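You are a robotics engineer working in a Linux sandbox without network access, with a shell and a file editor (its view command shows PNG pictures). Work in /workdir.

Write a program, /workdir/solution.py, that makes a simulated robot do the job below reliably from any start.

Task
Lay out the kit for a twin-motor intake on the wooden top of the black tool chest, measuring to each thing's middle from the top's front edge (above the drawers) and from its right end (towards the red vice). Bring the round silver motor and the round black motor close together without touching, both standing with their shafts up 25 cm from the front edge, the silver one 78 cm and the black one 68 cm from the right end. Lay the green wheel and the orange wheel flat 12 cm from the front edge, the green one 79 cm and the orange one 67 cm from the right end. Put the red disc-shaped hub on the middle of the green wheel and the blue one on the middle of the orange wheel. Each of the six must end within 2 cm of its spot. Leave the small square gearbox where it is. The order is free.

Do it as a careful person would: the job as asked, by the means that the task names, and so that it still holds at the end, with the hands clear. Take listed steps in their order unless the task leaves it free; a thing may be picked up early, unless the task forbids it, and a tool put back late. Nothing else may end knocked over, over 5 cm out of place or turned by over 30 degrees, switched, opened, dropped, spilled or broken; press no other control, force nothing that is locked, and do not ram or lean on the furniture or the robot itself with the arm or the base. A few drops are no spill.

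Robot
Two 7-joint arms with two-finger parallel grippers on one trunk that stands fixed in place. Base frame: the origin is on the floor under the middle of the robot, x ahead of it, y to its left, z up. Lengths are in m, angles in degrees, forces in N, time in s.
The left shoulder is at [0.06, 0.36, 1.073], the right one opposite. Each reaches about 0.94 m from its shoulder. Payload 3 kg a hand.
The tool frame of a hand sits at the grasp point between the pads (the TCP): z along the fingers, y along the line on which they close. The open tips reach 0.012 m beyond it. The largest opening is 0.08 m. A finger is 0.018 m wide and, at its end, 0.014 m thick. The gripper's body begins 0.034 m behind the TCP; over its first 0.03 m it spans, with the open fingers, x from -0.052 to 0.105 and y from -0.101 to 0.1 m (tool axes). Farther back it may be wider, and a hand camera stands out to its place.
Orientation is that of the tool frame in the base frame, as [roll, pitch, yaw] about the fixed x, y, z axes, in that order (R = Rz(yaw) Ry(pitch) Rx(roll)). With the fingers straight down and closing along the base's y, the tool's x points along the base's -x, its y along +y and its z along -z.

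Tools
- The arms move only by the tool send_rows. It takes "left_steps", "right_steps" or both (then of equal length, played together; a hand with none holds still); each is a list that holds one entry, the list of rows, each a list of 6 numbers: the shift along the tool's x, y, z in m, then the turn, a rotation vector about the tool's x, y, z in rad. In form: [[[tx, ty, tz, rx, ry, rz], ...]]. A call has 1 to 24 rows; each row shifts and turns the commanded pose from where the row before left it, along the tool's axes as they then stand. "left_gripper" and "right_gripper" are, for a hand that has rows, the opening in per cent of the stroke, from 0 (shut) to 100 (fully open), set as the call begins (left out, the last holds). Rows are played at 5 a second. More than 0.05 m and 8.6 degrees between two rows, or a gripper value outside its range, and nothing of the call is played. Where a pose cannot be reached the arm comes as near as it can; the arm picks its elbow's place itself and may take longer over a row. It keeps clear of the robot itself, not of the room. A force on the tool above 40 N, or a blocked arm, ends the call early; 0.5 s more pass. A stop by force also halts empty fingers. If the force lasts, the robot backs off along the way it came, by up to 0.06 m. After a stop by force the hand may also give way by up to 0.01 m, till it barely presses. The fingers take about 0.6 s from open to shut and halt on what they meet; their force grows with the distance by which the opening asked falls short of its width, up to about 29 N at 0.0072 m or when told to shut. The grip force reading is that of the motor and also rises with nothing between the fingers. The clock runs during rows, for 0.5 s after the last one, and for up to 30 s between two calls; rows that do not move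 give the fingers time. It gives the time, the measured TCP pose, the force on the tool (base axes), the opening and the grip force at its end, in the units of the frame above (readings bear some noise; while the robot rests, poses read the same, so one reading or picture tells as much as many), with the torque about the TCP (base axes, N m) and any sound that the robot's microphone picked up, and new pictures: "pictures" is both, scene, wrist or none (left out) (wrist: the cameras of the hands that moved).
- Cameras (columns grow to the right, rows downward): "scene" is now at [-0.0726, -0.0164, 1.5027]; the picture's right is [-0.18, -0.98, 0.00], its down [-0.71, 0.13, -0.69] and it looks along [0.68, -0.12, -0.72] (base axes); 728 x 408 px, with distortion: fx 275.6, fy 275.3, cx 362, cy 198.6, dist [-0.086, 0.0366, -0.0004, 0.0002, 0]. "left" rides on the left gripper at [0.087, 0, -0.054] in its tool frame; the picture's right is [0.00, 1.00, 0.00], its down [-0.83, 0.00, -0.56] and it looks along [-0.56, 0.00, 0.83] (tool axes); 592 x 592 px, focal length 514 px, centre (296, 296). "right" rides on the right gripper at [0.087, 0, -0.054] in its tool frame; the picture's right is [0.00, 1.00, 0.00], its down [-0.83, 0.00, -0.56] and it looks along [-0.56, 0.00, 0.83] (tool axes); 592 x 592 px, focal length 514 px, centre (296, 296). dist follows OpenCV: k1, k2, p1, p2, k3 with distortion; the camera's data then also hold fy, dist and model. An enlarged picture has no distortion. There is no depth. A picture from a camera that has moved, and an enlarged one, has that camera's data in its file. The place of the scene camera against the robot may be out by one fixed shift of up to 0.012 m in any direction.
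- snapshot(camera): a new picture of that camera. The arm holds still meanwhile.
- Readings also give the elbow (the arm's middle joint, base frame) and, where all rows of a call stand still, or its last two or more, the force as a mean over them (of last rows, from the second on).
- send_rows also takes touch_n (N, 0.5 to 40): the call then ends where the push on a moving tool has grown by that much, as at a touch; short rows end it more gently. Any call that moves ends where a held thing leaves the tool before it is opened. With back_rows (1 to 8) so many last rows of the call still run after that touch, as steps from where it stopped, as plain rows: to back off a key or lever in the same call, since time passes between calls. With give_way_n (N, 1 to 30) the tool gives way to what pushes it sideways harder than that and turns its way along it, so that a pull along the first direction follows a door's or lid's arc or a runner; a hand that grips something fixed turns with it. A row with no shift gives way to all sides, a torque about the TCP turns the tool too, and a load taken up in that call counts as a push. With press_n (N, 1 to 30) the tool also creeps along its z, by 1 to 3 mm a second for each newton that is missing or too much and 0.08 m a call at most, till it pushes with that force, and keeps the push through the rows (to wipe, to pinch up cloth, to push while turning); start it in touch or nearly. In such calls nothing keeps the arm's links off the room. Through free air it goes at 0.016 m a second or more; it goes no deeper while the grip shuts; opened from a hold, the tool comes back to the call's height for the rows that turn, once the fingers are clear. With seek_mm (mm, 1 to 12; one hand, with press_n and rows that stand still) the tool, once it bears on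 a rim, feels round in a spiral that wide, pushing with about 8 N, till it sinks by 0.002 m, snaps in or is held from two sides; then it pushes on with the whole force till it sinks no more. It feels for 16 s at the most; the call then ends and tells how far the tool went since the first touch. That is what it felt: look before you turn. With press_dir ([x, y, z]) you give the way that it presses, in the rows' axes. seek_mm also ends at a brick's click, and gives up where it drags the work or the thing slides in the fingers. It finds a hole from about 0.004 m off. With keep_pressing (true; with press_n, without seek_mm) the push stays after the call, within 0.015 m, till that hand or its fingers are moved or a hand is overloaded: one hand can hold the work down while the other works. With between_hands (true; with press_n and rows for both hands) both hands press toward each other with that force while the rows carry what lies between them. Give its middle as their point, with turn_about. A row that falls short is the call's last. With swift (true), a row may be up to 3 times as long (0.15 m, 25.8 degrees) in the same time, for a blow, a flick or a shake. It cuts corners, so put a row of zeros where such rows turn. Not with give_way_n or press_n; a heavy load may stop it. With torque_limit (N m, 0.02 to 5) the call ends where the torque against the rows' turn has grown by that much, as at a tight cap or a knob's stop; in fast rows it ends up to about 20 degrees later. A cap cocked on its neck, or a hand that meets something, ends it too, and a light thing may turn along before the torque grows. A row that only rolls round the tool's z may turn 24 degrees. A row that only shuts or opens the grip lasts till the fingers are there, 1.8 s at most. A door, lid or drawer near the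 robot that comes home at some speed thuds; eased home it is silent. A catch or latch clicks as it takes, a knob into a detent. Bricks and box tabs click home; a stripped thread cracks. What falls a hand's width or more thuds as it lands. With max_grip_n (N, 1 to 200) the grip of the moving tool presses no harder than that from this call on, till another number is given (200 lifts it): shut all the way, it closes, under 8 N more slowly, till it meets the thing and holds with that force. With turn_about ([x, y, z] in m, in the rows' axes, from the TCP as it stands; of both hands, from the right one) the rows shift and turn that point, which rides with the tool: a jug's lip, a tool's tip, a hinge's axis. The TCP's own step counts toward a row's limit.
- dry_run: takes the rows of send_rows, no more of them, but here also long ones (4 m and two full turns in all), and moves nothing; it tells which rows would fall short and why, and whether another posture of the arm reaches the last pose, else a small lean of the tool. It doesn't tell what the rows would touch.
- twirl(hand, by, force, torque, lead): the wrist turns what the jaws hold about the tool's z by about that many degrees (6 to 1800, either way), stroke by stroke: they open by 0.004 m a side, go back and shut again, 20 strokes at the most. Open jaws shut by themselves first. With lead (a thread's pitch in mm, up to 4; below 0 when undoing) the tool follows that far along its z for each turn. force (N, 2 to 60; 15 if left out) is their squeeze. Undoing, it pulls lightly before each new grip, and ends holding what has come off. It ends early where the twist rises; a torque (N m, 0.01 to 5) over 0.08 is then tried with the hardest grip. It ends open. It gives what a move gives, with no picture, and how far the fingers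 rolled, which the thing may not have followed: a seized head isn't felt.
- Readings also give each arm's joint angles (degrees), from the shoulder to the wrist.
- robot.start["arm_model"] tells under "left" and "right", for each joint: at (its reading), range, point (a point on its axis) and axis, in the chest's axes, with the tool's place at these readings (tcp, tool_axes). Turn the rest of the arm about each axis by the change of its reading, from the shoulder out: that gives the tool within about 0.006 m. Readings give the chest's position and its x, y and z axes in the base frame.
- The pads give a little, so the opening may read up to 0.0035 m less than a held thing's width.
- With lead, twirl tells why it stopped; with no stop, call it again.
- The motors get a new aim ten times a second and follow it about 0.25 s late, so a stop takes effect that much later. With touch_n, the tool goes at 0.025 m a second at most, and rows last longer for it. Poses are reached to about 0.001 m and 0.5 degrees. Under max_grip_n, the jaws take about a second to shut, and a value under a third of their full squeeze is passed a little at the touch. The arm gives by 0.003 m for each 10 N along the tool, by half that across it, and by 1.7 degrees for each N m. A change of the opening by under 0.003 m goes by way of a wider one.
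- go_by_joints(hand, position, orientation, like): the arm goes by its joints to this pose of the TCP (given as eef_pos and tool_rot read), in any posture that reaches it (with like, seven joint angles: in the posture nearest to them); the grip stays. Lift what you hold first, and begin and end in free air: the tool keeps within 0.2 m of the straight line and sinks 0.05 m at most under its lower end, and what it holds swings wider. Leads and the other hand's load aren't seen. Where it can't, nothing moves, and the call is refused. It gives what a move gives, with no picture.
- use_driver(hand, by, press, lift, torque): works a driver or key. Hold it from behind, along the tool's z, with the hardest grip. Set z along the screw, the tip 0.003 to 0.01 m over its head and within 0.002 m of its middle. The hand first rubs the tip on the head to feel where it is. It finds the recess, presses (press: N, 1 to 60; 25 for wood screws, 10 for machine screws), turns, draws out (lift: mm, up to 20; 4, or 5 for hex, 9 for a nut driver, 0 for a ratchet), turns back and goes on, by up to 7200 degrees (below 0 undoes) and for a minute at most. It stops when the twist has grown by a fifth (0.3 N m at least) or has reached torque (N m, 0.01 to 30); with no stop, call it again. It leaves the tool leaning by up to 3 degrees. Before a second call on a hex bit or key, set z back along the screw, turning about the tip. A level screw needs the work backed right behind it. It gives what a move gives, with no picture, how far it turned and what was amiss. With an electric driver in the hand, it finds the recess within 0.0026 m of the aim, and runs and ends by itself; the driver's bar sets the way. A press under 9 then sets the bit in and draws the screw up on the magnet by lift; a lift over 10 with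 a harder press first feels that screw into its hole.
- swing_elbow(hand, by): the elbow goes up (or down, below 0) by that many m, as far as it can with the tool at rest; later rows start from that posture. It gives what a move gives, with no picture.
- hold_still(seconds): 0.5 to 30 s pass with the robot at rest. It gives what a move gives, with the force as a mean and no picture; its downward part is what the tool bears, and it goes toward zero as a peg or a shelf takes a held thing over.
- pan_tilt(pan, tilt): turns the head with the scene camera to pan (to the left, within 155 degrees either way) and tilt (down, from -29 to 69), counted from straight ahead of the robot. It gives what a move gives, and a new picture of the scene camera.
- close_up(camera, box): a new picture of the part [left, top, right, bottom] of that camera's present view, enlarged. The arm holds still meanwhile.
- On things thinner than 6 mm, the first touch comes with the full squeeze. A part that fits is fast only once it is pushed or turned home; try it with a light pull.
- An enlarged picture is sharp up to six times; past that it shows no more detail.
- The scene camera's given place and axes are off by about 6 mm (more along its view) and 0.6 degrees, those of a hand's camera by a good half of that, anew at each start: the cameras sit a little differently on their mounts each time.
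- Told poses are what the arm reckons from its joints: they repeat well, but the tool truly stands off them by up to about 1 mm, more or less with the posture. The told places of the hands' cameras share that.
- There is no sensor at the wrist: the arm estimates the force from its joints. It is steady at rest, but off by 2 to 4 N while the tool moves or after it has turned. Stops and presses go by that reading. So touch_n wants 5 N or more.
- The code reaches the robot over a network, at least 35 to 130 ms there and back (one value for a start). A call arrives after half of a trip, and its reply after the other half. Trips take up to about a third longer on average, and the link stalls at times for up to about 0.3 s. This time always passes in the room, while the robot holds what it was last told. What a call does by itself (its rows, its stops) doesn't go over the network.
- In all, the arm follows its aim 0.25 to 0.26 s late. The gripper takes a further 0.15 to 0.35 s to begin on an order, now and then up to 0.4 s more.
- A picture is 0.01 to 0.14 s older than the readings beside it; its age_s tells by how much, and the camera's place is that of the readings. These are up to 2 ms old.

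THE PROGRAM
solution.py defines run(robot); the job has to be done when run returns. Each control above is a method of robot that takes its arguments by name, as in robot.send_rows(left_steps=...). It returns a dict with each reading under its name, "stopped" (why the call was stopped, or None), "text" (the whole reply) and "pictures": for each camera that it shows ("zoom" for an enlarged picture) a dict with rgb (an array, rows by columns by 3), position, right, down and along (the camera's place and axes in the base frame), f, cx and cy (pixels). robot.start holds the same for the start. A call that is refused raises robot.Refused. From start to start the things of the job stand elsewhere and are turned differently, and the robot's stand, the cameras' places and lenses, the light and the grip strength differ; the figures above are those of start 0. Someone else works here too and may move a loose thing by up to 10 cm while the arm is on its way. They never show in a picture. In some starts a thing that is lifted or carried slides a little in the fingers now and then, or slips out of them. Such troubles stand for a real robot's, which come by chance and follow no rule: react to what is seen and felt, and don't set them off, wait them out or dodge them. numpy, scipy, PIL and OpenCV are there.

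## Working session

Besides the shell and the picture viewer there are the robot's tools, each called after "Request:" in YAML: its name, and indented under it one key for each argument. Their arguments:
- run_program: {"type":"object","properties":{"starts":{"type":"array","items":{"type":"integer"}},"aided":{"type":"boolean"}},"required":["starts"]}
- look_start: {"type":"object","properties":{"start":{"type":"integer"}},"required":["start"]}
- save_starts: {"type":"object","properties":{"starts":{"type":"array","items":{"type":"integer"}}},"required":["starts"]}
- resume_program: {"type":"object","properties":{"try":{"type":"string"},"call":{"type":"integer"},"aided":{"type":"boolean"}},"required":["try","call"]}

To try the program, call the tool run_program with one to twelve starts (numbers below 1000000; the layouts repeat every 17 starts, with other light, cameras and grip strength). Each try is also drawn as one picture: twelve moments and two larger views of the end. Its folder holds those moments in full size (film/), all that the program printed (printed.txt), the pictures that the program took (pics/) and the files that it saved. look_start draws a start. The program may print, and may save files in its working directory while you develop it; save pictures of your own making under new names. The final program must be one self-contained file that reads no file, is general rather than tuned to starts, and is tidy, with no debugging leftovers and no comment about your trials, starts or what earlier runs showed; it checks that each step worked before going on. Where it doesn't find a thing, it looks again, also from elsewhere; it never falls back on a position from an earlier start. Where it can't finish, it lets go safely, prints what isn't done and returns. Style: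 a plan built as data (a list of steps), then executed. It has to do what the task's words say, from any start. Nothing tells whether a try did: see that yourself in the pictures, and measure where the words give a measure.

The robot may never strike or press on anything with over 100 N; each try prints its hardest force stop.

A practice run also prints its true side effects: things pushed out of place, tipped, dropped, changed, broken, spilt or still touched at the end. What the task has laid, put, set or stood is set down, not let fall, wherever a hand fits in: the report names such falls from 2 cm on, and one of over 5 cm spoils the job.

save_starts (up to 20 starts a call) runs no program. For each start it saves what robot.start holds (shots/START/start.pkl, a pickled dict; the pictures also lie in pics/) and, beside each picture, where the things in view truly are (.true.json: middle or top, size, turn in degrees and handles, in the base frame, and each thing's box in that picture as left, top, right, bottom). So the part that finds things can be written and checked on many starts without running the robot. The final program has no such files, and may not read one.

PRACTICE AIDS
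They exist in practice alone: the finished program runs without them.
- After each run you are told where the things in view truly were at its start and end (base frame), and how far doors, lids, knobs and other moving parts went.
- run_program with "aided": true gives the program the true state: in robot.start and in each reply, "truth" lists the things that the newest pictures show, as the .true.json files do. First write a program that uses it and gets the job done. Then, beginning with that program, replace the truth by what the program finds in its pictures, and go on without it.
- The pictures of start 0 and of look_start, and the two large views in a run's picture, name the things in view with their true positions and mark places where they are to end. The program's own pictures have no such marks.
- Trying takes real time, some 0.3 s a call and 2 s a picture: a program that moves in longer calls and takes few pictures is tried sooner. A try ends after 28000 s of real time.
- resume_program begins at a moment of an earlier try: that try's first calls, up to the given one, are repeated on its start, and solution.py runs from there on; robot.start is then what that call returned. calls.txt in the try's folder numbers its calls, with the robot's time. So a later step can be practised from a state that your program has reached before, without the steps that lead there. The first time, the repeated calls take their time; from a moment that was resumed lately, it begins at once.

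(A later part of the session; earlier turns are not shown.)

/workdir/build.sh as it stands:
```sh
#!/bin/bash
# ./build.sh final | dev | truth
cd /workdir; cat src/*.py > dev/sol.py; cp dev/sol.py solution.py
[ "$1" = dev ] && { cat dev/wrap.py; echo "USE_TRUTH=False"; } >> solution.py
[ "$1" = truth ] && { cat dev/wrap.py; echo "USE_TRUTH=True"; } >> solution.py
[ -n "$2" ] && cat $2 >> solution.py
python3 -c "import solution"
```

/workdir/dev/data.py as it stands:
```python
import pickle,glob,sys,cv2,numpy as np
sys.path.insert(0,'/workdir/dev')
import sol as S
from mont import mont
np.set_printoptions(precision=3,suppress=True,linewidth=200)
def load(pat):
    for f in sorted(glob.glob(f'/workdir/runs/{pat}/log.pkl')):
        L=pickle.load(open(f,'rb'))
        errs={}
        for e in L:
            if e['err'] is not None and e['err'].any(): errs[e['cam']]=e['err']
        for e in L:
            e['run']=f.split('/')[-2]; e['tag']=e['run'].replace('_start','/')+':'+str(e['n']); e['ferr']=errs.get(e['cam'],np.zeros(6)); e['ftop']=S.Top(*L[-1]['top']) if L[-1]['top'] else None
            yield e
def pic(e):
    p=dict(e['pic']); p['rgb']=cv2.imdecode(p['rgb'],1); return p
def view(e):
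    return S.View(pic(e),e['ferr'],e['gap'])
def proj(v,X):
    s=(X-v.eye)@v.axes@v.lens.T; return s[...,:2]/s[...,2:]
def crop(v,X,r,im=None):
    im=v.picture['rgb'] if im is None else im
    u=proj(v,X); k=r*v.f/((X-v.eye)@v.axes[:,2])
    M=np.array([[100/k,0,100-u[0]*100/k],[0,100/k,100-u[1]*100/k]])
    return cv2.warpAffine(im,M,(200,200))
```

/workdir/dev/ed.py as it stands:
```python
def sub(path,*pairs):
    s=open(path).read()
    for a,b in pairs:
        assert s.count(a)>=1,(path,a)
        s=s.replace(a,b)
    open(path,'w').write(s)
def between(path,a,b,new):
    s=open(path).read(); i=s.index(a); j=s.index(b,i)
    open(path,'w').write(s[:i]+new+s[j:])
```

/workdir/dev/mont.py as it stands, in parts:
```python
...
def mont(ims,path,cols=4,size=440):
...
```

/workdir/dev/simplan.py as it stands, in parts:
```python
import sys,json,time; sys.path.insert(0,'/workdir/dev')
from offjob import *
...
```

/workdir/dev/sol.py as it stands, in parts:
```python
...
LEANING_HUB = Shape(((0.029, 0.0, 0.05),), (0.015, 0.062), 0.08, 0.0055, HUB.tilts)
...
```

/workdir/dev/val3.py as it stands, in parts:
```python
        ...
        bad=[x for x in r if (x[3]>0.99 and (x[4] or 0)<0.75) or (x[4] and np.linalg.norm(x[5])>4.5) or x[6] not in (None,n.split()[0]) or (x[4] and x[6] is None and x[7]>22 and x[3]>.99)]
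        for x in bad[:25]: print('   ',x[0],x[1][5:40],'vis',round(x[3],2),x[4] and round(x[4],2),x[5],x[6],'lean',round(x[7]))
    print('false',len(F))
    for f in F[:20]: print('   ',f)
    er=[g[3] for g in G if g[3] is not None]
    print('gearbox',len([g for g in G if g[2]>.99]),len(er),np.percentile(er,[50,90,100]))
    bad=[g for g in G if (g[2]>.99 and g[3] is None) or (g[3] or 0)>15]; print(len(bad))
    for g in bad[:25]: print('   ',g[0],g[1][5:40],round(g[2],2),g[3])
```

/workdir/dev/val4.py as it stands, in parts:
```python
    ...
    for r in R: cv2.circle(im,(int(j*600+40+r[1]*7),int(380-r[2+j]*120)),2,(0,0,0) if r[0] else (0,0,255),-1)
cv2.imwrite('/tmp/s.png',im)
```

Request:
run_program:
  starts: [13,43,6,27,59,34]
  aided: true

```text
start 13: the program ran to its end; ended at 2220 s after 1218 calls; force stops 0; side effects: none; picture: runs/012_start13/film.png
truly, at the start (base frame, m): motor middle [0.848, 0.17, 1.042], turned -16.0 degrees; tool chest top top [0.9, 0.07, 0.995], turned -90.0 degrees; motor middle [0.859, -0.15, 1.042], turned 0.0 degrees; intake wheel middle [0.721, 0.39, 1.007], turned -79.0 degrees; intake wheel middle [0.733, -0.127, 1.007], turned 48.0 degrees; wheel hub middle [0.684, 0.489, 1.004], turned 55.0 degrees; wheel hub middle [0.734, -0.345, 1.004], turned -19.0 degrees
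truly, at the end (base frame, m): motor middle [0.64, 0.052, 1.042], turned -57.0 degrees; tool chest top top [0.9, 0.07, 0.995], turned -90.0 degrees; motor middle [0.667, 0.239, 1.042], turned -98.0 degrees; intake wheel middle [0.641, 0.177, 1.007], turned -50.0 degrees; intake wheel middle [0.711, 0.001, 1.007], turned 58.0 degrees; wheel hub middle [0.674, 0.298, 1.004], turned 53.0 degrees; wheel hub middle [0.711, 0.002, 1.029], turned 11.0 degrees
truly, parts that move: drill bits drawer slides from 0 (shut) to 408 (open) mm: 0 at the start, 0 to 0 on the way, 0 at the end; screwdrivers drawer slides from 0 (shut) to 408 (open) mm: 0 at the start, 0 to 0 on the way, 0 at the end; wrenches drawer slides from 0 (shut) to 408 (open) mm: 0 at the start, 0 to 0 on the way, 0 at the end
ving the green wheel: the left hand didn't get there (stopped in row 8 (left hand): the force on the tool changed by as much as was asked; the commanded pose now lies on the row's line, as far along as the tool got); looking again
Step 'lay' failed: the green wheel didn't get to its spot
Moving the green wheel: the left hand didn't get there (stopped in row 7 (left hand): the force on the tool changed by as much as was asked; the commanded pose now lies on the row's line, as far along as the tool got); looking again
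Moving the green wheel: the left hand didn't get there (stopped in row 7 (left hand): the force on the tool changed by as much as was asked; the commanded pose now lies on the row's line, as far along as the tool got); looking again
Moving the green wheel: the left hand didn't get there (stopped in row 7 (left hand): the force on the tool changed by as much as was asked; the commanded pose now lies on the row's line, as far along as the tool got); looking again
Moving the green wheel: the left hand didn't get there (stopped in row 7 (left hand): the force on the tool changed by as much as was asked; the commanded pose now lies on the row's line, as far along as the tool got); looking again
Moving the green wheel: the left hand didn't get there (stopped in row 7 (left hand): the force on the tool changed by as much as was asked; the commanded pose now lies on the row's line, as far along as the tool got); looking again
Moving the green wheel: the left hand didn't get there (stopped in row 7 (left hand): the force on the tool changed by as much as was asked; the commanded pose now lies on the row's line, as far along as the tool got); looking again
Moving the green wheel: the left hand didn't get there (stopped in row 7 (left hand): the force on the tool changed by as much as was asked; the commanded pose now lies on the row's line, as far along as the tool got); looking again
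Moving the green wheel: the left hand didn't get there (stopped in row 7 (left hand): the force on the tool changed by as much as was asked; the commanded pose now lies on the row's line, as far along as the tool got); looking again
Step 'lay' failed: the green wheel didn't get to its spot
Not done: the silver motor isn't on its spot
Not done: the black motor isn't on its spot
Not done: the green wheel isn't on its spot
Done: the orange wheel lies 2 mm from its spot
Not done: the red hub isn't on its spot
Done: the blue hub lies 1 mm from its spot
  cpu 175 s, 359 pictures

start 43: the program ran to its end; ended at 936 s after 480 calls; force stops 0; side effects: none; picture: runs/012_start43/film.png
truly, at the start (base frame, m): motor middle [0.846, 0.25, 1.042], turned 128.0 degrees; tool chest top top [0.9, 0.02, 0.995], turned -90.0 degrees; motor middle [0.853, -0.226, 1.042], turned 82.0 degrees; intake wheel middle [0.72, 0.173, 1.007], turned 59.0 degrees; intake wheel middle [0.69, -0.349, 1.007], turned -116.0 degrees; wheel hub middle [0.699, 0.415, 1.004], turned -139.0 degrees; wheel hub middle [0.686, -0.242, 1.004], turned -52.0 degrees
truly, at the end (base frame, m): motor middle [0.843, 0.059, 1.042], turned 126.0 degrees; tool chest top top [0.9, 0.02, 0.995], turned -90.0 degrees; motor middle [0.841, -0.039, 1.042], turned 94.0 degrees; intake wheel middle [0.713, 0.069, 1.007], turned 65.0 degrees; intake wheel middle [0.712, -0.05, 1.007], turned -92.0 degrees; wheel hub middle [0.715, 0.07, 1.029], turned 152.0 degrees; wheel hub middle [0.712, -0.05, 1.029], turned -7.0 degrees
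truly, parts that move: drill bits drawer slides from 0 (shut) to 408 (open) mm: 0 at the start, 0 to 0 on the way, 0 at the end; wrenches drawer slides from 0 (shut) to 408 (open) mm: 0 at the start, 0 to 0 on the way, 0 at the end; screwdrivers drawer slides from 0 (shut) to 408 (open) mm: 0 at the start, 0 to 0 on the way, 0 at the end
  cal [-2.   1.3  0.6] [0.27 0.12 0.2 ] [0.7189 0.1746 0.9952] misfit 0.17
  cal [ 1.1  0.4 -5.9] [ 0.35 -0.05 -0.02] [ 0.6898 -0.3498  0.995 ] misfit 0.18
  top [ 0.5896 -0.7201  0.9951] -0.17
drop blue hub dir 56 dist 0.052 tilt 37 call 186
Moving the blue hub: the right hand didn't get there (stopped in row 15 (right hand): the held thing left the tool; the commanded pose is now the measured one); looking again
      65 calls [1, 122, 0, 0, 0, 0] tilt 0
drop red hub dir 128 dist 0.061 tilt 29 call 266
      34 calls [1, 122, 0, 0, 0, 0] tilt 0
 scr silver motor [1.1  0.39] gap 0.216 reach 0.923 call 302
Step 'scr' failed: the left hand didn't get there (stopped in row 9 (left hand): the held thing left the tool; the commanded pose is now the measured one)
 scr red hub [1.13 0.13] gap 0.239 reach 0.665 call 314
Step 'scr' failed: the left hand didn't get there (stopped in row 11 (left hand): the held thing left the tool; the commanded pose is now the measured one)
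 scr red hub [1.04 0.28] gap 0.106 reach 0.812 call 327
 scr green wheel [0.67 0.27] gap 0.047 reach 0.863 call 345
Step 'scr' failed: the right hand didn't get there (stopped in row 14 (right hand): the held thing left the tool; the commanded pose is now the measured one)
Done: the silver motor lies 1 mm from its spot
Done: the black motor lies 4 mm from its spot
Done: the green wheel lies 1 mm from its spot
Done: the orange wheel lies 2 mm from its spot
Done: the red hub lies 2 mm from its spot
Done: the blue hub lies 1 mm from its spot
  cpu 81 s, 103 pictures

start 6: the program ran to its end; ended at 977 s after 474 calls; force stops 0; side effects: none; picture: runs/012_start6/film.png
truly, at the start (base frame, m): motor middle [0.801, 0.338, 1.042], turned -90.0 degrees; tool chest top top [0.85, 0.07, 0.995], turned -90.0 degrees; motor middle [0.805, -0.18, 1.042], turned -96.0 degrees; intake wheel middle [0.66, 0.229, 1.007], turned -10.0 degrees; intake wheel middle [0.657, -0.182, 1.007], turned -75.0 degrees; wheel hub middle [0.658, 0.414, 1.004], turned 133.0 degrees; wheel hub middle [0.691, -0.354, 1.004], turned -168.0 degrees
truly, at the end (base frame, m): motor middle [0.793, 0.112, 1.042], turned -120.0 degrees; tool chest top top [0.85, 0.07, 0.995], turned -90.0 degrees; motor middle [0.786, 0.009, 1.042], turned -81.0 degrees; intake wheel middle [0.661, 0.121, 1.007], turned -50.0 degrees; intake wheel middle [0.661, 0.002, 1.007], turned -60.0 degrees; wheel hub middle [0.66, 0.123, 1.029], turned 113.0 degrees; wheel hub middle [0.66, 0.003, 1.029], turned -135.0 degrees
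truly, parts that move: drill bits drawer slides from 0 (shut) to 408 (open) mm: 0 at the start, 0 to 0 on the way, 0 at the end; wrenches drawer slides from 0 (shut) to 408 (open) mm: 0 at the start, 0 to 0 on the way, 0 at the end; screwdrivers drawer slides from 0 (shut) to 408 (open) mm: 0 at the start, 0 to 0 on the way, 0 at the end
  cal [ 5.  -0.5 -1.1] [-0.01  0.02  0.06] [0.6589 0.23   0.9957] misfit 0.21
  cal [-0.9 -2.4  2.4] [0.22 0.   0.15] [ 0.657  -0.1812  0.9959] misfit 0.17
  top [ 0.5427 -0.6685  0.9958] 0.13
Moving the black motor: the black motor slipped from the fingers; looking again
drop blue hub dir 96 dist 0.056 tilt 34 call 182
      36 calls [1, 6, 2, 0, 1, 1] tilt 0
Step 'drop' failed: the left hand didn't get there (stopped in row 7 (left hand): the held thing left the tool; the commanded pose is now the measured one)
 scr silver motor [0.59 0.39] gap 0.114 reach 0.920 call 233
Step 'scr' failed: the silver motor isn't where it was seen
 scr red hub [0.57 0.14] gap 0.036 reach 0.678 call 275
 scr green wheel [0.56 0.06] gap 0.015 reach 0.601 call 296
 scr silver motor [0.86 0.3 ] gap 0.037 reach 0.797 call 316
      64 calls [2, 6, 0, 0, 2, 1] tilt 0
 scr red hub [0.35 0.1 ] gap 0.259 reach 0.586 call 396
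Step 'scr' failed: the right hand didn't get there (stopped in row 4 (right hand): the held thing left the tool; the commanded pose is now the measured one)
Moving the red hub: the right hand didn't get there (stopped in row 8 (right hand): the held thing left the tool; the commanded pose is now the measured one); looking again
Done: the silver motor lies 2 mm from its spot
Done: the black motor lies 7 mm from its spot
Done: the green wheel lies 1 mm from its spot
Done: the orange wheel lies 1 mm from its spot
Done: the red hub lies 2 mm from its spot
Done: the blue hub lies 2 mm from its spot
  cpu 118 s, 106 pictures

start 27: the program ran to its end; ended at 2153 s after 1177 calls; force stops 0; side effects: none; picture: runs/012_start27/film.png
truly, at the start (base frame, m): motor middle [0.838, -0.316, 1.042], turned -57.0 degrees; tool chest top top [0.651, -0.552, 0.995], turned -135.0 degrees; motor middle [0.477, -0.684, 1.042], turned 87.0 degrees; intake wheel middle [0.683, -0.287, 1.007], turned -111.0 degrees; intake wheel middle [0.315, -0.633, 1.007], turned -32.0 degrees; wheel hub middle [0.651, -0.173, 1.004], turned 107.0 degrees; wheel hub middle [0.356, -0.521, 1.004], turned -130.0 degrees
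truly, at the end (base frame, m): motor middle [0.389, -0.557, 1.042], turned -117.0 degrees; tool chest top top [0.651, -0.552, 0.995], turned -135.0 degrees; motor middle [0.568, -0.552, 1.042], turned 104.0 degrees; intake wheel middle [0.468, -0.538, 1.007], turned 85.0 degrees; intake wheel middle [0.471, -0.463, 1.007], turned 16.0 degrees; wheel hub middle [0.702, -0.346, 1.004], turned 85.0 degrees; wheel hub middle [0.471, -0.463, 1.029], turned -110.0 degrees
truly, parts that move: drill bits drawer slides from 0 (shut) to 408 (open) mm: 0 at the start, 0 to 0 on the way, 0 at the end; wrenches drawer slides from 0 (shut) to 408 (open) mm: 0 at the start, 0 to 0 on the way, 0 at the end; screwdrivers drawer slides from 0 (shut) to 408 (open) mm: 0 at the start, 0 to 0 on the way, 0 at the end
the green wheel: the fingers came down on something at the green wheel; looking again
Moving the green wheel: the fingers came down on something at the green wheel; looking again
Moving the green wheel: the fingers came down on something at the green wheel; looking again
Moving the green wheel: the fingers came down on something at the green wheel; looking again
Moving the green wheel: the fingers came down on something at the green wheel; looking again
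Step 'lay' failed: the green wheel didn't get to its spot
Step 'survey' failed: not found: silver motor
Step 'lay' failed: not found: silver motor
Moving the green wheel: the fingers came down on something at the green wheel; looking again
Moving the green wheel: the fingers came down on something at the green wheel; looking again
Moving the green wheel: the fingers came down on something at the green wheel; looking again
Moving the green wheel: the fingers came down on something at the green wheel; looking again
Moving the green wheel: the fingers came down on something at the green wheel; looking again
Moving the green wheel: the fingers came down on something at the green wheel; looking again
Moving the green wheel: the fingers came down on something at the green wheel; looking again
Moving the green wheel: the fingers came down on something at the green wheel; looking again
Step 'lay' failed: the green wheel didn't get to its spot
Moving the green wheel: the fingers came down on something at the green wheel; looking again
Moving the green wheel: the fingers came down on something at the green wheel; looking again
Moving the green wheel: the fingers came down on something at the green wheel; looking again
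Moving the green wheel: the fingers came down on something at the green wheel; looking again
Moving the green wheel: the fingers came down on something at the green wheel; looking again
Moving the green wheel: the fingers came down on something at the green wheel; looking again
Moving the green wheel: the fingers came down on something at the green wheel; looking again
Moving the green wheel: the fingers came down on something at the green wheel; looking again
Step 'lay' failed: the green wheel didn't get to its spot
Not done: the silver motor isn't on its spot
Done: the black motor lies 0 mm from its spot
Not done: the green wheel isn't on its spot
Done: the orange wheel lies 4 mm from its spot
Not done: the red hub isn't on its spot
Done: the blue hub lies 1 mm from its spot
  cpu 209 s, 326 pictures

start 59: the program ran to its end; ended at 1613 s after 895 calls; force stops 0; side effects: none; picture: runs/012_start59/film.png
truly, at the start (base frame, m): motor middle [0.835, 0.14, 1.042], turned 92.0 degrees; tool chest top top [0.85, 0.02, 0.995], turned -90.0 degrees; motor middle [0.853, -0.192, 1.042], turned -174.0 degrees; intake wheel middle [0.781, 0.277, 1.007], turned -143.0 degrees; intake wheel middle [0.742, -0.315, 1.007], turned -122.0 degrees; wheel hub middle [0.659, 0.36, 1.004], turned 57.0 degrees; wheel hub middle [0.608, -0.33, 1.004], turned -31.0 degrees
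truly, at the end (base frame, m): motor middle [0.792, 0.06, 1.042], turned 93.0 degrees; tool chest top top [0.85, 0.02, 0.995], turned -90.0 degrees; motor middle [0.587, 0.028, 1.042], turned -152.0 degrees; intake wheel middle [0.664, 0.069, 1.007], turned -162.0 degrees; intake wheel middle [0.664, -0.051, 1.007], turned -99.0 degrees; wheel hub middle [0.662, 0.068, 1.029], turned 24.0 degrees; wheel hub middle [0.663, -0.05, 1.029], turned -4.0 degrees
truly, parts that move: drill bits drawer slides from 0 (shut) to 408 (open) mm: 0 at the start, 0 to 0 on the way, 0 at the end; screwdrivers drawer slides from 0 (shut) to 408 (open) mm: 0 at the start, 0 to 0 on the way, 0 at the end; wrenches drawer slides from 0 (shut) to 408 (open) mm: 0 at the start, 0 to 0 on the way, 0 at the end
  cal [-0.1 -1.4  3.8] [0.06 0.25 0.25] [0.7805 0.2751 0.9944] misfit 0.38
  cal [-1.   3.3 -2.7] [0.35 0.21 0.13] [ 0.7418 -0.3153  0.9962] misfit 0.19
  top [ 0.5423 -0.7208  0.9953] 0.02
drop blue hub dir 59 dist 0.056 tilt 33 call 185
      49 calls [0, 123, 2, 1, 2, 0] tilt 0
drop red hub dir 127 dist 0.055 tilt 35 call 249
      33 calls [0, 123, 1, 1, 2, 0] tilt 0
 scr black motor [0.64 0.39] gap 0.082 reach 0.914 call 285
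      20 calls [0, 0, 1, 1, 2, 0] tilt 0
 scr blue hub [0.35 0.11] gap 0.252 reach 0.596 call 321
 scr orange wheel [0.39 0.2 ] gap 0.029 reach 0.686 call 340
 scr black motor [0.72 0.05] gap 0.030 reach 0.639 call 357
Step 'scr' failed: not found: black motor
 scr blue hub [0.54 0.14] gap 0.101 reach 0.646 call 419
 scr orange wheel [0.46 0.08] gap 0.039 reach 0.570 call 437
 scr silver motor [0.53 0.24] gap 0.045 reach 0.743 call 455
Step 'scr' failed: not found: black motor
Step 'survey' failed: not found: black motor
Step 'lay' failed: not found: black motor
Step 'survey' failed: not found: black motor
Step 'lay' failed: not found: black motor
Step 'survey' failed: not found: black motor
Step 'lay' failed: not found: black motor
Done: the silver motor lies 2 mm from its spot
Not done: the black motor isn't on its spot
Done: the green wheel lies 2 mm from its spot
Done: the orange wheel lies 2 mm from its spot
Done: the red hub lies 2 mm from its spot
Done: the blue hub lies 1 mm from its spot
  cpu 129 s, 271 pictures

start 34: the program ran to its end; ended at 1781 s after 760 calls; force stops 0; side effects: none; picture: runs/012_start34/film.png
truly, at the start (base frame, m): motor middle [0.85, 0.169, 1.042], turned 0.0 degrees; tool chest top top [0.85, 0.02, 0.995], turned -90.0 degrees; motor middle [0.836, -0.199, 1.042], turned -79.0 degrees; intake wheel middle [0.749, 0.156, 1.007], turned 132.0 degrees; intake wheel middle [0.752, -0.388, 1.007], turned 49.0 degrees; wheel hub middle [0.632, 0.254, 1.004], turned -84.0 degrees; wheel hub middle [0.595, -0.394, 1.004], turned 46.0 degrees
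truly, at the end (base frame, m): motor middle [0.792, 0.06, 1.042], turned -12.0 degrees; tool chest top top [0.85, 0.02, 0.995], turned -90.0 degrees; motor middle [0.795, -0.038, 1.042], turned -9.0 degrees; intake wheel middle [0.662, 0.071, 1.007], turned 123.0 degrees; intake wheel middle [0.664, -0.05, 1.007], turned 83.0 degrees; wheel hub middle [0.696, 0.007, 1.016], turned -73.0 degrees; wheel hub middle [0.694, -0.11, 1.004], turned 59.0 degrees
truly, parts that move: drill bits drawer slides from 0 (shut) to 408 (open) mm: 0 at the start, 0 to 0 on the way, 0 at the end; screwdrivers drawer slides from 0 (shut) to 408 (open) mm: 0 at the start, 0 to 0 on the way, 0 at the end; wrenches drawer slides from 0 (shut) to 408 (open) mm: 0 at the start, 0 to 0 on the way, 0 at the end
n
Moving the black motor: the fingers came down on something at the black motor; looking again
Moving the black motor: the fingers came down on something at the black motor; looking again
Moving the black motor: the fingers came down on something at the black motor; looking again
Moving the black motor: the fingers came down on something at the black motor; looking again
Step 'lay' failed: the red hub didn't get to its spot
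Step 'lay' failed: no hand can take the blue hub to its spot
Moving the black motor: the fingers came down on something at the black motor; looking again
Moving the black motor: the fingers came down on something at the black motor; looking again
Moving the black motor: the fingers came down on something at the black motor; looking again
Moving the black motor: the fingers came down on something at the black motor; looking again
Moving the black motor: the fingers came down on something at the black motor; looking again
Moving the black motor: the fingers came down on something at the black motor; looking again
Moving the black motor: the fingers came down on something at the black motor; looking again
Moving the black motor: the fingers came down on something at the black motor; looking again
Step 'lay' failed: the red hub didn't get to its spot
Step 'lay' failed: no hand can take the blue hub to its spot
Moving the black motor: the fingers came down on something at the black motor; looking again
Moving the black motor: the fingers came down on something at the black motor; looking again
Moving the black motor: the fingers came down on something at the black motor; looking again
Moving the black motor: the fingers came down on something at the black motor; looking again
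Moving the black motor: the fingers came down on something at the black motor; looking again
Moving the black motor: the fingers came down on something at the black motor; looking again
Moving the black motor: the fingers came down on something at the black motor; looking again
Moving the black motor: the fingers came down on something at the black motor; looking again
Step 'lay' failed: the red hub didn't get to its spot
Step 'lay' failed: no hand can take the blue hub to its spot
Done: the silver motor lies 1 mm from its spot
Done: the black motor lies 4 mm from its spot
Done: the green wheel lies 1 mm from its spot
Done: the orange wheel lies 3 mm from its spot
Not done: the red hub isn't on its spot
Not done: the blue hub isn't on its spot
  cpu 288 s, 184 pictures
```

```bash
cd /workdir
t(){ cut -c1-210 | sed 's/ q\[[^]]*\]//'; }
grep -m1 -A3 "feel_towards<grip.*stopped" runs/012_start34/trace.txt | t; echo; grep "feel_towards<grip.*stopped" runs/012_start34/trace.txt | tail -2 | t;  echo; grep -m1 -B1 -A2 "move<approach.*stopped" runs/012_start13/trace.txt | t; grep " scr" runs/012_start13/printed.txt runs/012_start27/printed.txt; grep drop runs/012_start34/printed.txt; grep -A8 "^235 " runs/012_start6/trace.txt | t
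cat > dev/pics.py <<'EOF'
import sys; sys.path.insert(0,'/workdir/dev')
from data import *
ims=[];cache={}
for tag in sys.argv[1:]:
    run=tag.split(':')[0].replace('/','_start')
    if run not in cache: cache={run:list(load(run))}
    for n in tag.split(':')[1].split(','):
        e=[e for e in cache[run] if e['n']>=int(n)][0]; ims.append((e['tag']+' '+e['chain'][:28],pic(e)['rgb']))
mont(ims,'/tmp/s.png',4,330)
EOF
python3 dev/pics.py 012/6:238,246,250,254 012/59:366,369,371,373
```

```text
390 feel_towards<grip<carry<lay r t791.5 [0.7931, -0.0389, 1.0554] [179.9, -20.1, 36.0] F[-1.0, 1.8, -0.4] g0.0795 0.1 stopped in row 19 (right hand): the force on the tool chang
391 feel_towards<grip<carry<lay r t792.7 [0.793, -0.0391, 1.0553] [-180.0, -19.9, 35.7] F[-0.8, -0.1, 1.1] g0.0795 0.0 stopped in row 2 (right hand): the force on the tool change
392 move<let_go<carry<lay r t794.7 [0.7928, -0.039, 1.0847] [179.9, -19.9, 35.7] F[0.3, -1.2, -0.8] g0.0795 0.0  
393 move<rise<let_go<carry<lay r t796.3 [0.793, -0.0382, 1.1361] [179.9, -19.9, 35.7] F[-0.5, -1.5, 0.2] g0.0795 0.0  

745 feel_towards<grip<carry<lay r t1754.4 [0.7946, -0.038, 1.0549] [179.7, -20.2, 36.2] F[0.2, 2.0, 0.1] g0.0795 0.0 stopped in row 19 (right hand): the force on the tool changed
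746 feel_towards<grip<carry<lay r t1755.7 [0.7947, -0.0376, 1.055] [179.6, -20.5, 35.7] F[-1.6, -1.4, 0.1] g0.0795 0.1 stopped in row 2 (right hand): the force on the tool change

694 move<swing<travel<approach<carry<lay l t1305.1 [0.6429, 0.1792, 1.1353] [-179.8, -22.1, -17.2] F[0.5, 0.2, -1.3] g0.0801 0.1  
695 move<approach<carry<lay l t1309.0 [0.6425, 0.1783, 1.0679] [-179.3, -22.1, -17.6] F[-0.2, 0.7, 2.0] g0.0801 0.2 stopped in row 7 (left hand): the force on the tool changed by 
696 move<rise<travel<look_at<locate<lay l t1310.8 [0.6433, 0.1789, 1.1346] [179.9, -21.9, -17.3] F[-0.6, 0.2, 0.3] g0.0801 0.0  
697 move<swing<travel<look_at<locate<lay l t1312.3 [0.6023, 0.1912, 1.2015] [-180.0, -34.1, -17.5] F[-0.8, -0.2, -0.5] g0.0801 0.2  
runs/012_start13/printed.txt: scr silver motor [1.04 0.38] gap 0.159 reach 0.913 call 317
runs/012_start13/printed.txt: scr red hub [0.94 0.21] gap 0.106 reach 0.744 call 360
runs/012_start13/printed.txt: scr green wheel [0.58 0.07] gap 0.028 reach 0.662 call 378
runs/012_start13/printed.txt: scr black motor [0.74 0.06] gap 0.022 reach 0.659 call 398
runs/012_start13/printed.txt: scr red hub [0.93 0.08] gap 0.172 reach 0.615 call 462
runs/012_start13/printed.txt: scr green wheel [0.85 0.05] gap 0.023 reach 0.612 call 481
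runs/012_start13/printed.txt: scr silver motor [0.72 0.05] gap 0.022 reach 0.655 call 500
runs/012_start27/printed.txt: scr silver motor [1.14 0.37] gap 0.251 reach 0.914 call 250
runs/012_start27/printed.txt: scr red hub [0.36 0.21] gap 0.251 reach 0.462 call 293
runs/012_start27/printed.txt: scr green wheel [0.58 0.16] gap 0.025 reach 0.419 call 312
runs/012_start27/printed.txt: scr silver motor [0.44 0.15] gap 0.037 reach 0.395 call 331
runs/012_start27/printed.txt: scr red hub [0.86 0.12] gap 0.123 reach 0.545 call 387
runs/012_start27/printed.txt: scr green wheel [0.89 0.22] gap 0.031 reach 0.633 call 406
drop blue hub dir 111 dist 0.050 tilt 41 call 173
drop red hub dir 59 dist 0.055 tilt 36 call 222
235 move<swing<travel<approach<carry<_scr r t449.1 [0.7933, 0.0449, 1.1456] [178.8, -58.2, -15.1] F[0.5, 0.9, -1.6] g0.0503 0.1  
236 move<swing<travel<approach<carry<_scr r t450.5 [0.7916, 0.1121, 1.1368] [180.0, -60.2, -15.1] F[1.1, -0.6, -1.4] g0.0503 0.2  
237 move<approach<carry<_scr r t452.8 [0.7907, 0.1132, 1.122] [179.7, -59.8, -14.9] F[0.0, 2.0, -0.8] g0.0503 0.1  
238 view<approach<carry<_scr snapshot
      saw gearbox [-2.8, 1.4, 0.8] 1.00
239 move<rise<park<travel<look_at<locate<approach<carry<_scr r t454.6 [0.7913, 0.113, 1.1355] [179.7, -59.8, -14.9] F[-1.2, 2.0, -0.1] g0.0503 0.1  
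240 move<rise<park<travel<look_at<locate<approach<carry<_scr r t456.4 [0.7906, 0.1131, 1.1961] [179.8, -59.8, -14.9] F[-0.6, 0.2, 0.5] g0.0503 0.1  
241 fold_to<park<travel<look_at<locate<approach<carry<_scr r t459.8 [0.4411, -0.579, 1.2761] [-180.0, -30.1, -30.0] F[-0.3, 1.2, 0.6] g0.0503 0.0  
242 move<swing<travel<look_at<locate<approach<carry<_scr l t464.4 [0.7513, 0.1262, 1.2022] [179.9, -34.3, -18.5] F[-1.0, -0.2, -1.2] g0.08 0.1  
```

View /tmp/s.png

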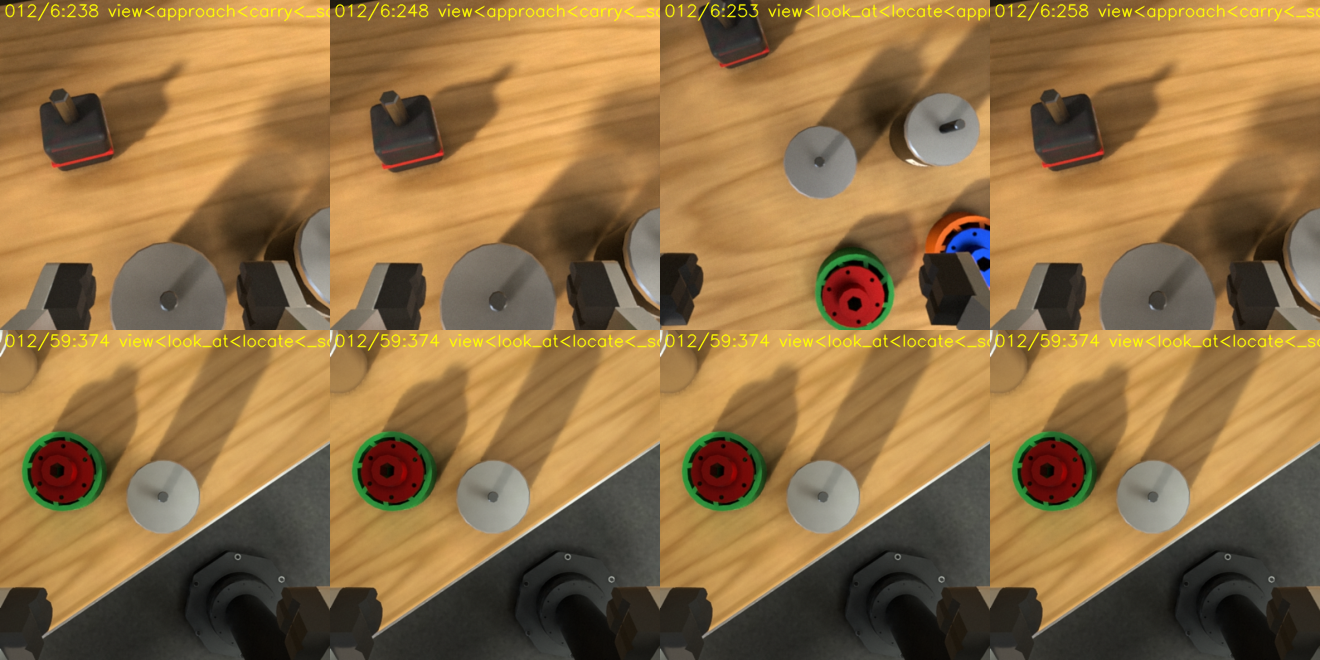

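```bash
cd /workdir && grep -A1 "^374 \|^376 \|^378 " runs/012_start59/trace.txt | cut -c1-250; grep -B3 -A22 "^36[2] " runs/012_start59/trace.txt | cut -c1-150| grep -v "^3[78]"; python3 - <<'EOF'
import sys; sys.path.insert(0,'dev')
from ed import *
sub('dev/val3.py',("for x in bad[:25]:","print(len(bad))\n        for x in bad[::1+len(bad)//20]:"),("for f in F[:20]:","for f in F[::1+len(F)//12]:"),("for g in bad[:25]:","for g in bad[::1+len(bad)//12]:"))
EOF
time python3 dev/val3.py '012_start59' 012_start27 012_start13| sed 's/np.float64//g'
```

```text
374 view<look_at<locate<_scr snapshot
      saw green wheel [-1.1, -1.7, 0.3] 1.00; red hub [-0.8, -2.0, 0.3] 0.98; black motor [-0.7, -1.3, 0.3] 1.00
--
376 move<swing<travel<look_at<sweep<survey<_scr r t713.3 [0.5995, -0.3461, 1.3139] [-179.5, -56.4, 1.1] F[-2.3, 2.4, 0.3] g0.0798 0.0 q[-3, -27, 4, 134, 6, 16, -184]  
377 view<look_at<sweep<survey<_scr snapshot
--
378 move<swing<travel<look_at<sweep<survey<_scr r t716.0 [0.6097, -0.1598, 1.3131] [-179.7, -56.0, 19.6] F[-1.6, 1.8, -0.2] g0.0798 0.1 q[9, -19, 10, 127, 10, 15, -187]  
379 view<look_at<sweep<survey<_scr snapshot
360 view<approach<carry<_scr snapshot
      saw black motor [0.1, 0.7, 0.3] 0.99
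361 feel_towards<grip<carry<_scr r t675.9 [0.7923, -0.0397, 1.048] [-179.8, -36.2, 35.6] F[-0.9, -0.1, 1.3] g0.08 0.0 q[-6, 37, 35, 88, -22, 25, -181]
362 set_fingers<grip<carry<_scr r t677.8 [0.7923, -0.0392, 1.0481] [179.8, -36.0, 35.8] F[-1.7, 0.4, -0.3] g0.0596 28.2 q[-5, 37, 34, 88, -22, 25, -18
363 move<carry<_scr r t681.5 [0.7927, -0.0391, 1.1587] [179.8, -36.0, 35.8] F[0.1, -0.4, -5.7] g0.0596 28.1 q[-7, 32, 39, 80, -19, 38, -183]  
      TRUE black motor [0.792, -0.039, 0.995, 0.0] -> [0.792, -0.039, 1.106, 0.0]
364 move<carry<_scr r t685.1 [0.5904, 0.0024, 1.1606] [-179.5, -36.1, 45.8] F[1.0, 0.3, -3.4] g0.0596 28.2 q[-28, -2, 61, 119, 21, 27, -207]  
      TRUE black motor [0.792, -0.039, 1.106, 0.0] -> [0.59, 0.002, 1.108, 1.0]
365 feel_towards<let_go<carry<_scr r t690.5 [0.59, 0.0038, 1.0661] [-179.5, -36.2, 45.8] F[-1.4, -0.9, -3.3] g0.0596 27.9 q[-21, 9, 56, 126, 3, 12, -1
      TRUE black motor [0.59, 0.002, 1.108, 1.0] -> [0.59, 0.003, 1.013, 1.0]
366 feel_towards<let_go<carry<_scr r t692.5 [0.5906, 0.0037, 1.0479] [-179.9, -36.3, 46.0] F[0.3, 0.1, -4.3] g0.0596 28.3 q[-18, 11, 52, 127, -1, 9, -
      TRUE black motor [0.59, 0.003, 1.013, 1.0] -> [0.59, 0.003, 0.995, 0.0]
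367 feel_towards<let_go<carry<_scr r t693.5 [0.5908, 0.0038, 1.0481] [-179.6, -36.0, 46.4] F[0.1, 0.0, -3.8] g0.0596 27.7 q[-19, 11, 53, 127, 0, 10, -
368 set_fingers<let_go<carry<_scr r t694.7 [0.5909, 0.0038, 1.0482] [-179.6, -36.0, 46.4] F[0.0, -0.3, -1.1] g0.0798 0.1 q[-19, 11, 53, 127, 0, 10, -1
369 move<let_go<carry<_scr r t696.7 [0.5898, 0.004, 1.0779] [-179.6, -35.9, 46.4] F[-0.3, 0.1, -0.2] g0.0798 0.0 q[-24, 8, 59, 125, 5, 14, -198]  
      saw green wheel [-1.1, -1.7, 0.3] 1.00; red hub [-0.8, -2.0, 0.3] 0.98; black motor [-0.7, -1.3, 0.3] 1.00
      saw orange wheel [-0.5, -0.2, 0.3] 1.00; blue hub [0.1, 0.3, 0.3] 1.00
silver motor 115 share pct [0.744 0.784 0.808 0.822 0.978] err [0.907 2.121 2.877 5.984] {'silver': 87, 'black': 0, None: 144}
2
    012/27:7 look_at<calibrate vis 1.0 0.87 [-4.104  4.355] silver lean 27
    012/27:133 look_at<locate<lay vis 1.0 0.74 [-0.527  0.573] silver lean 24
black motor 125 share pct [0.911 0.95  0.98  0.989 1.   ] err [0.871 1.73  2.546 2.908] {'silver': 0, 'black': 68, None: 181}
0
false 0
gearbox 113 150 [ 5.056  8.993 11.856]
0
real	1m48.176s
user	2m35.675s
sys	0m7.035s
```

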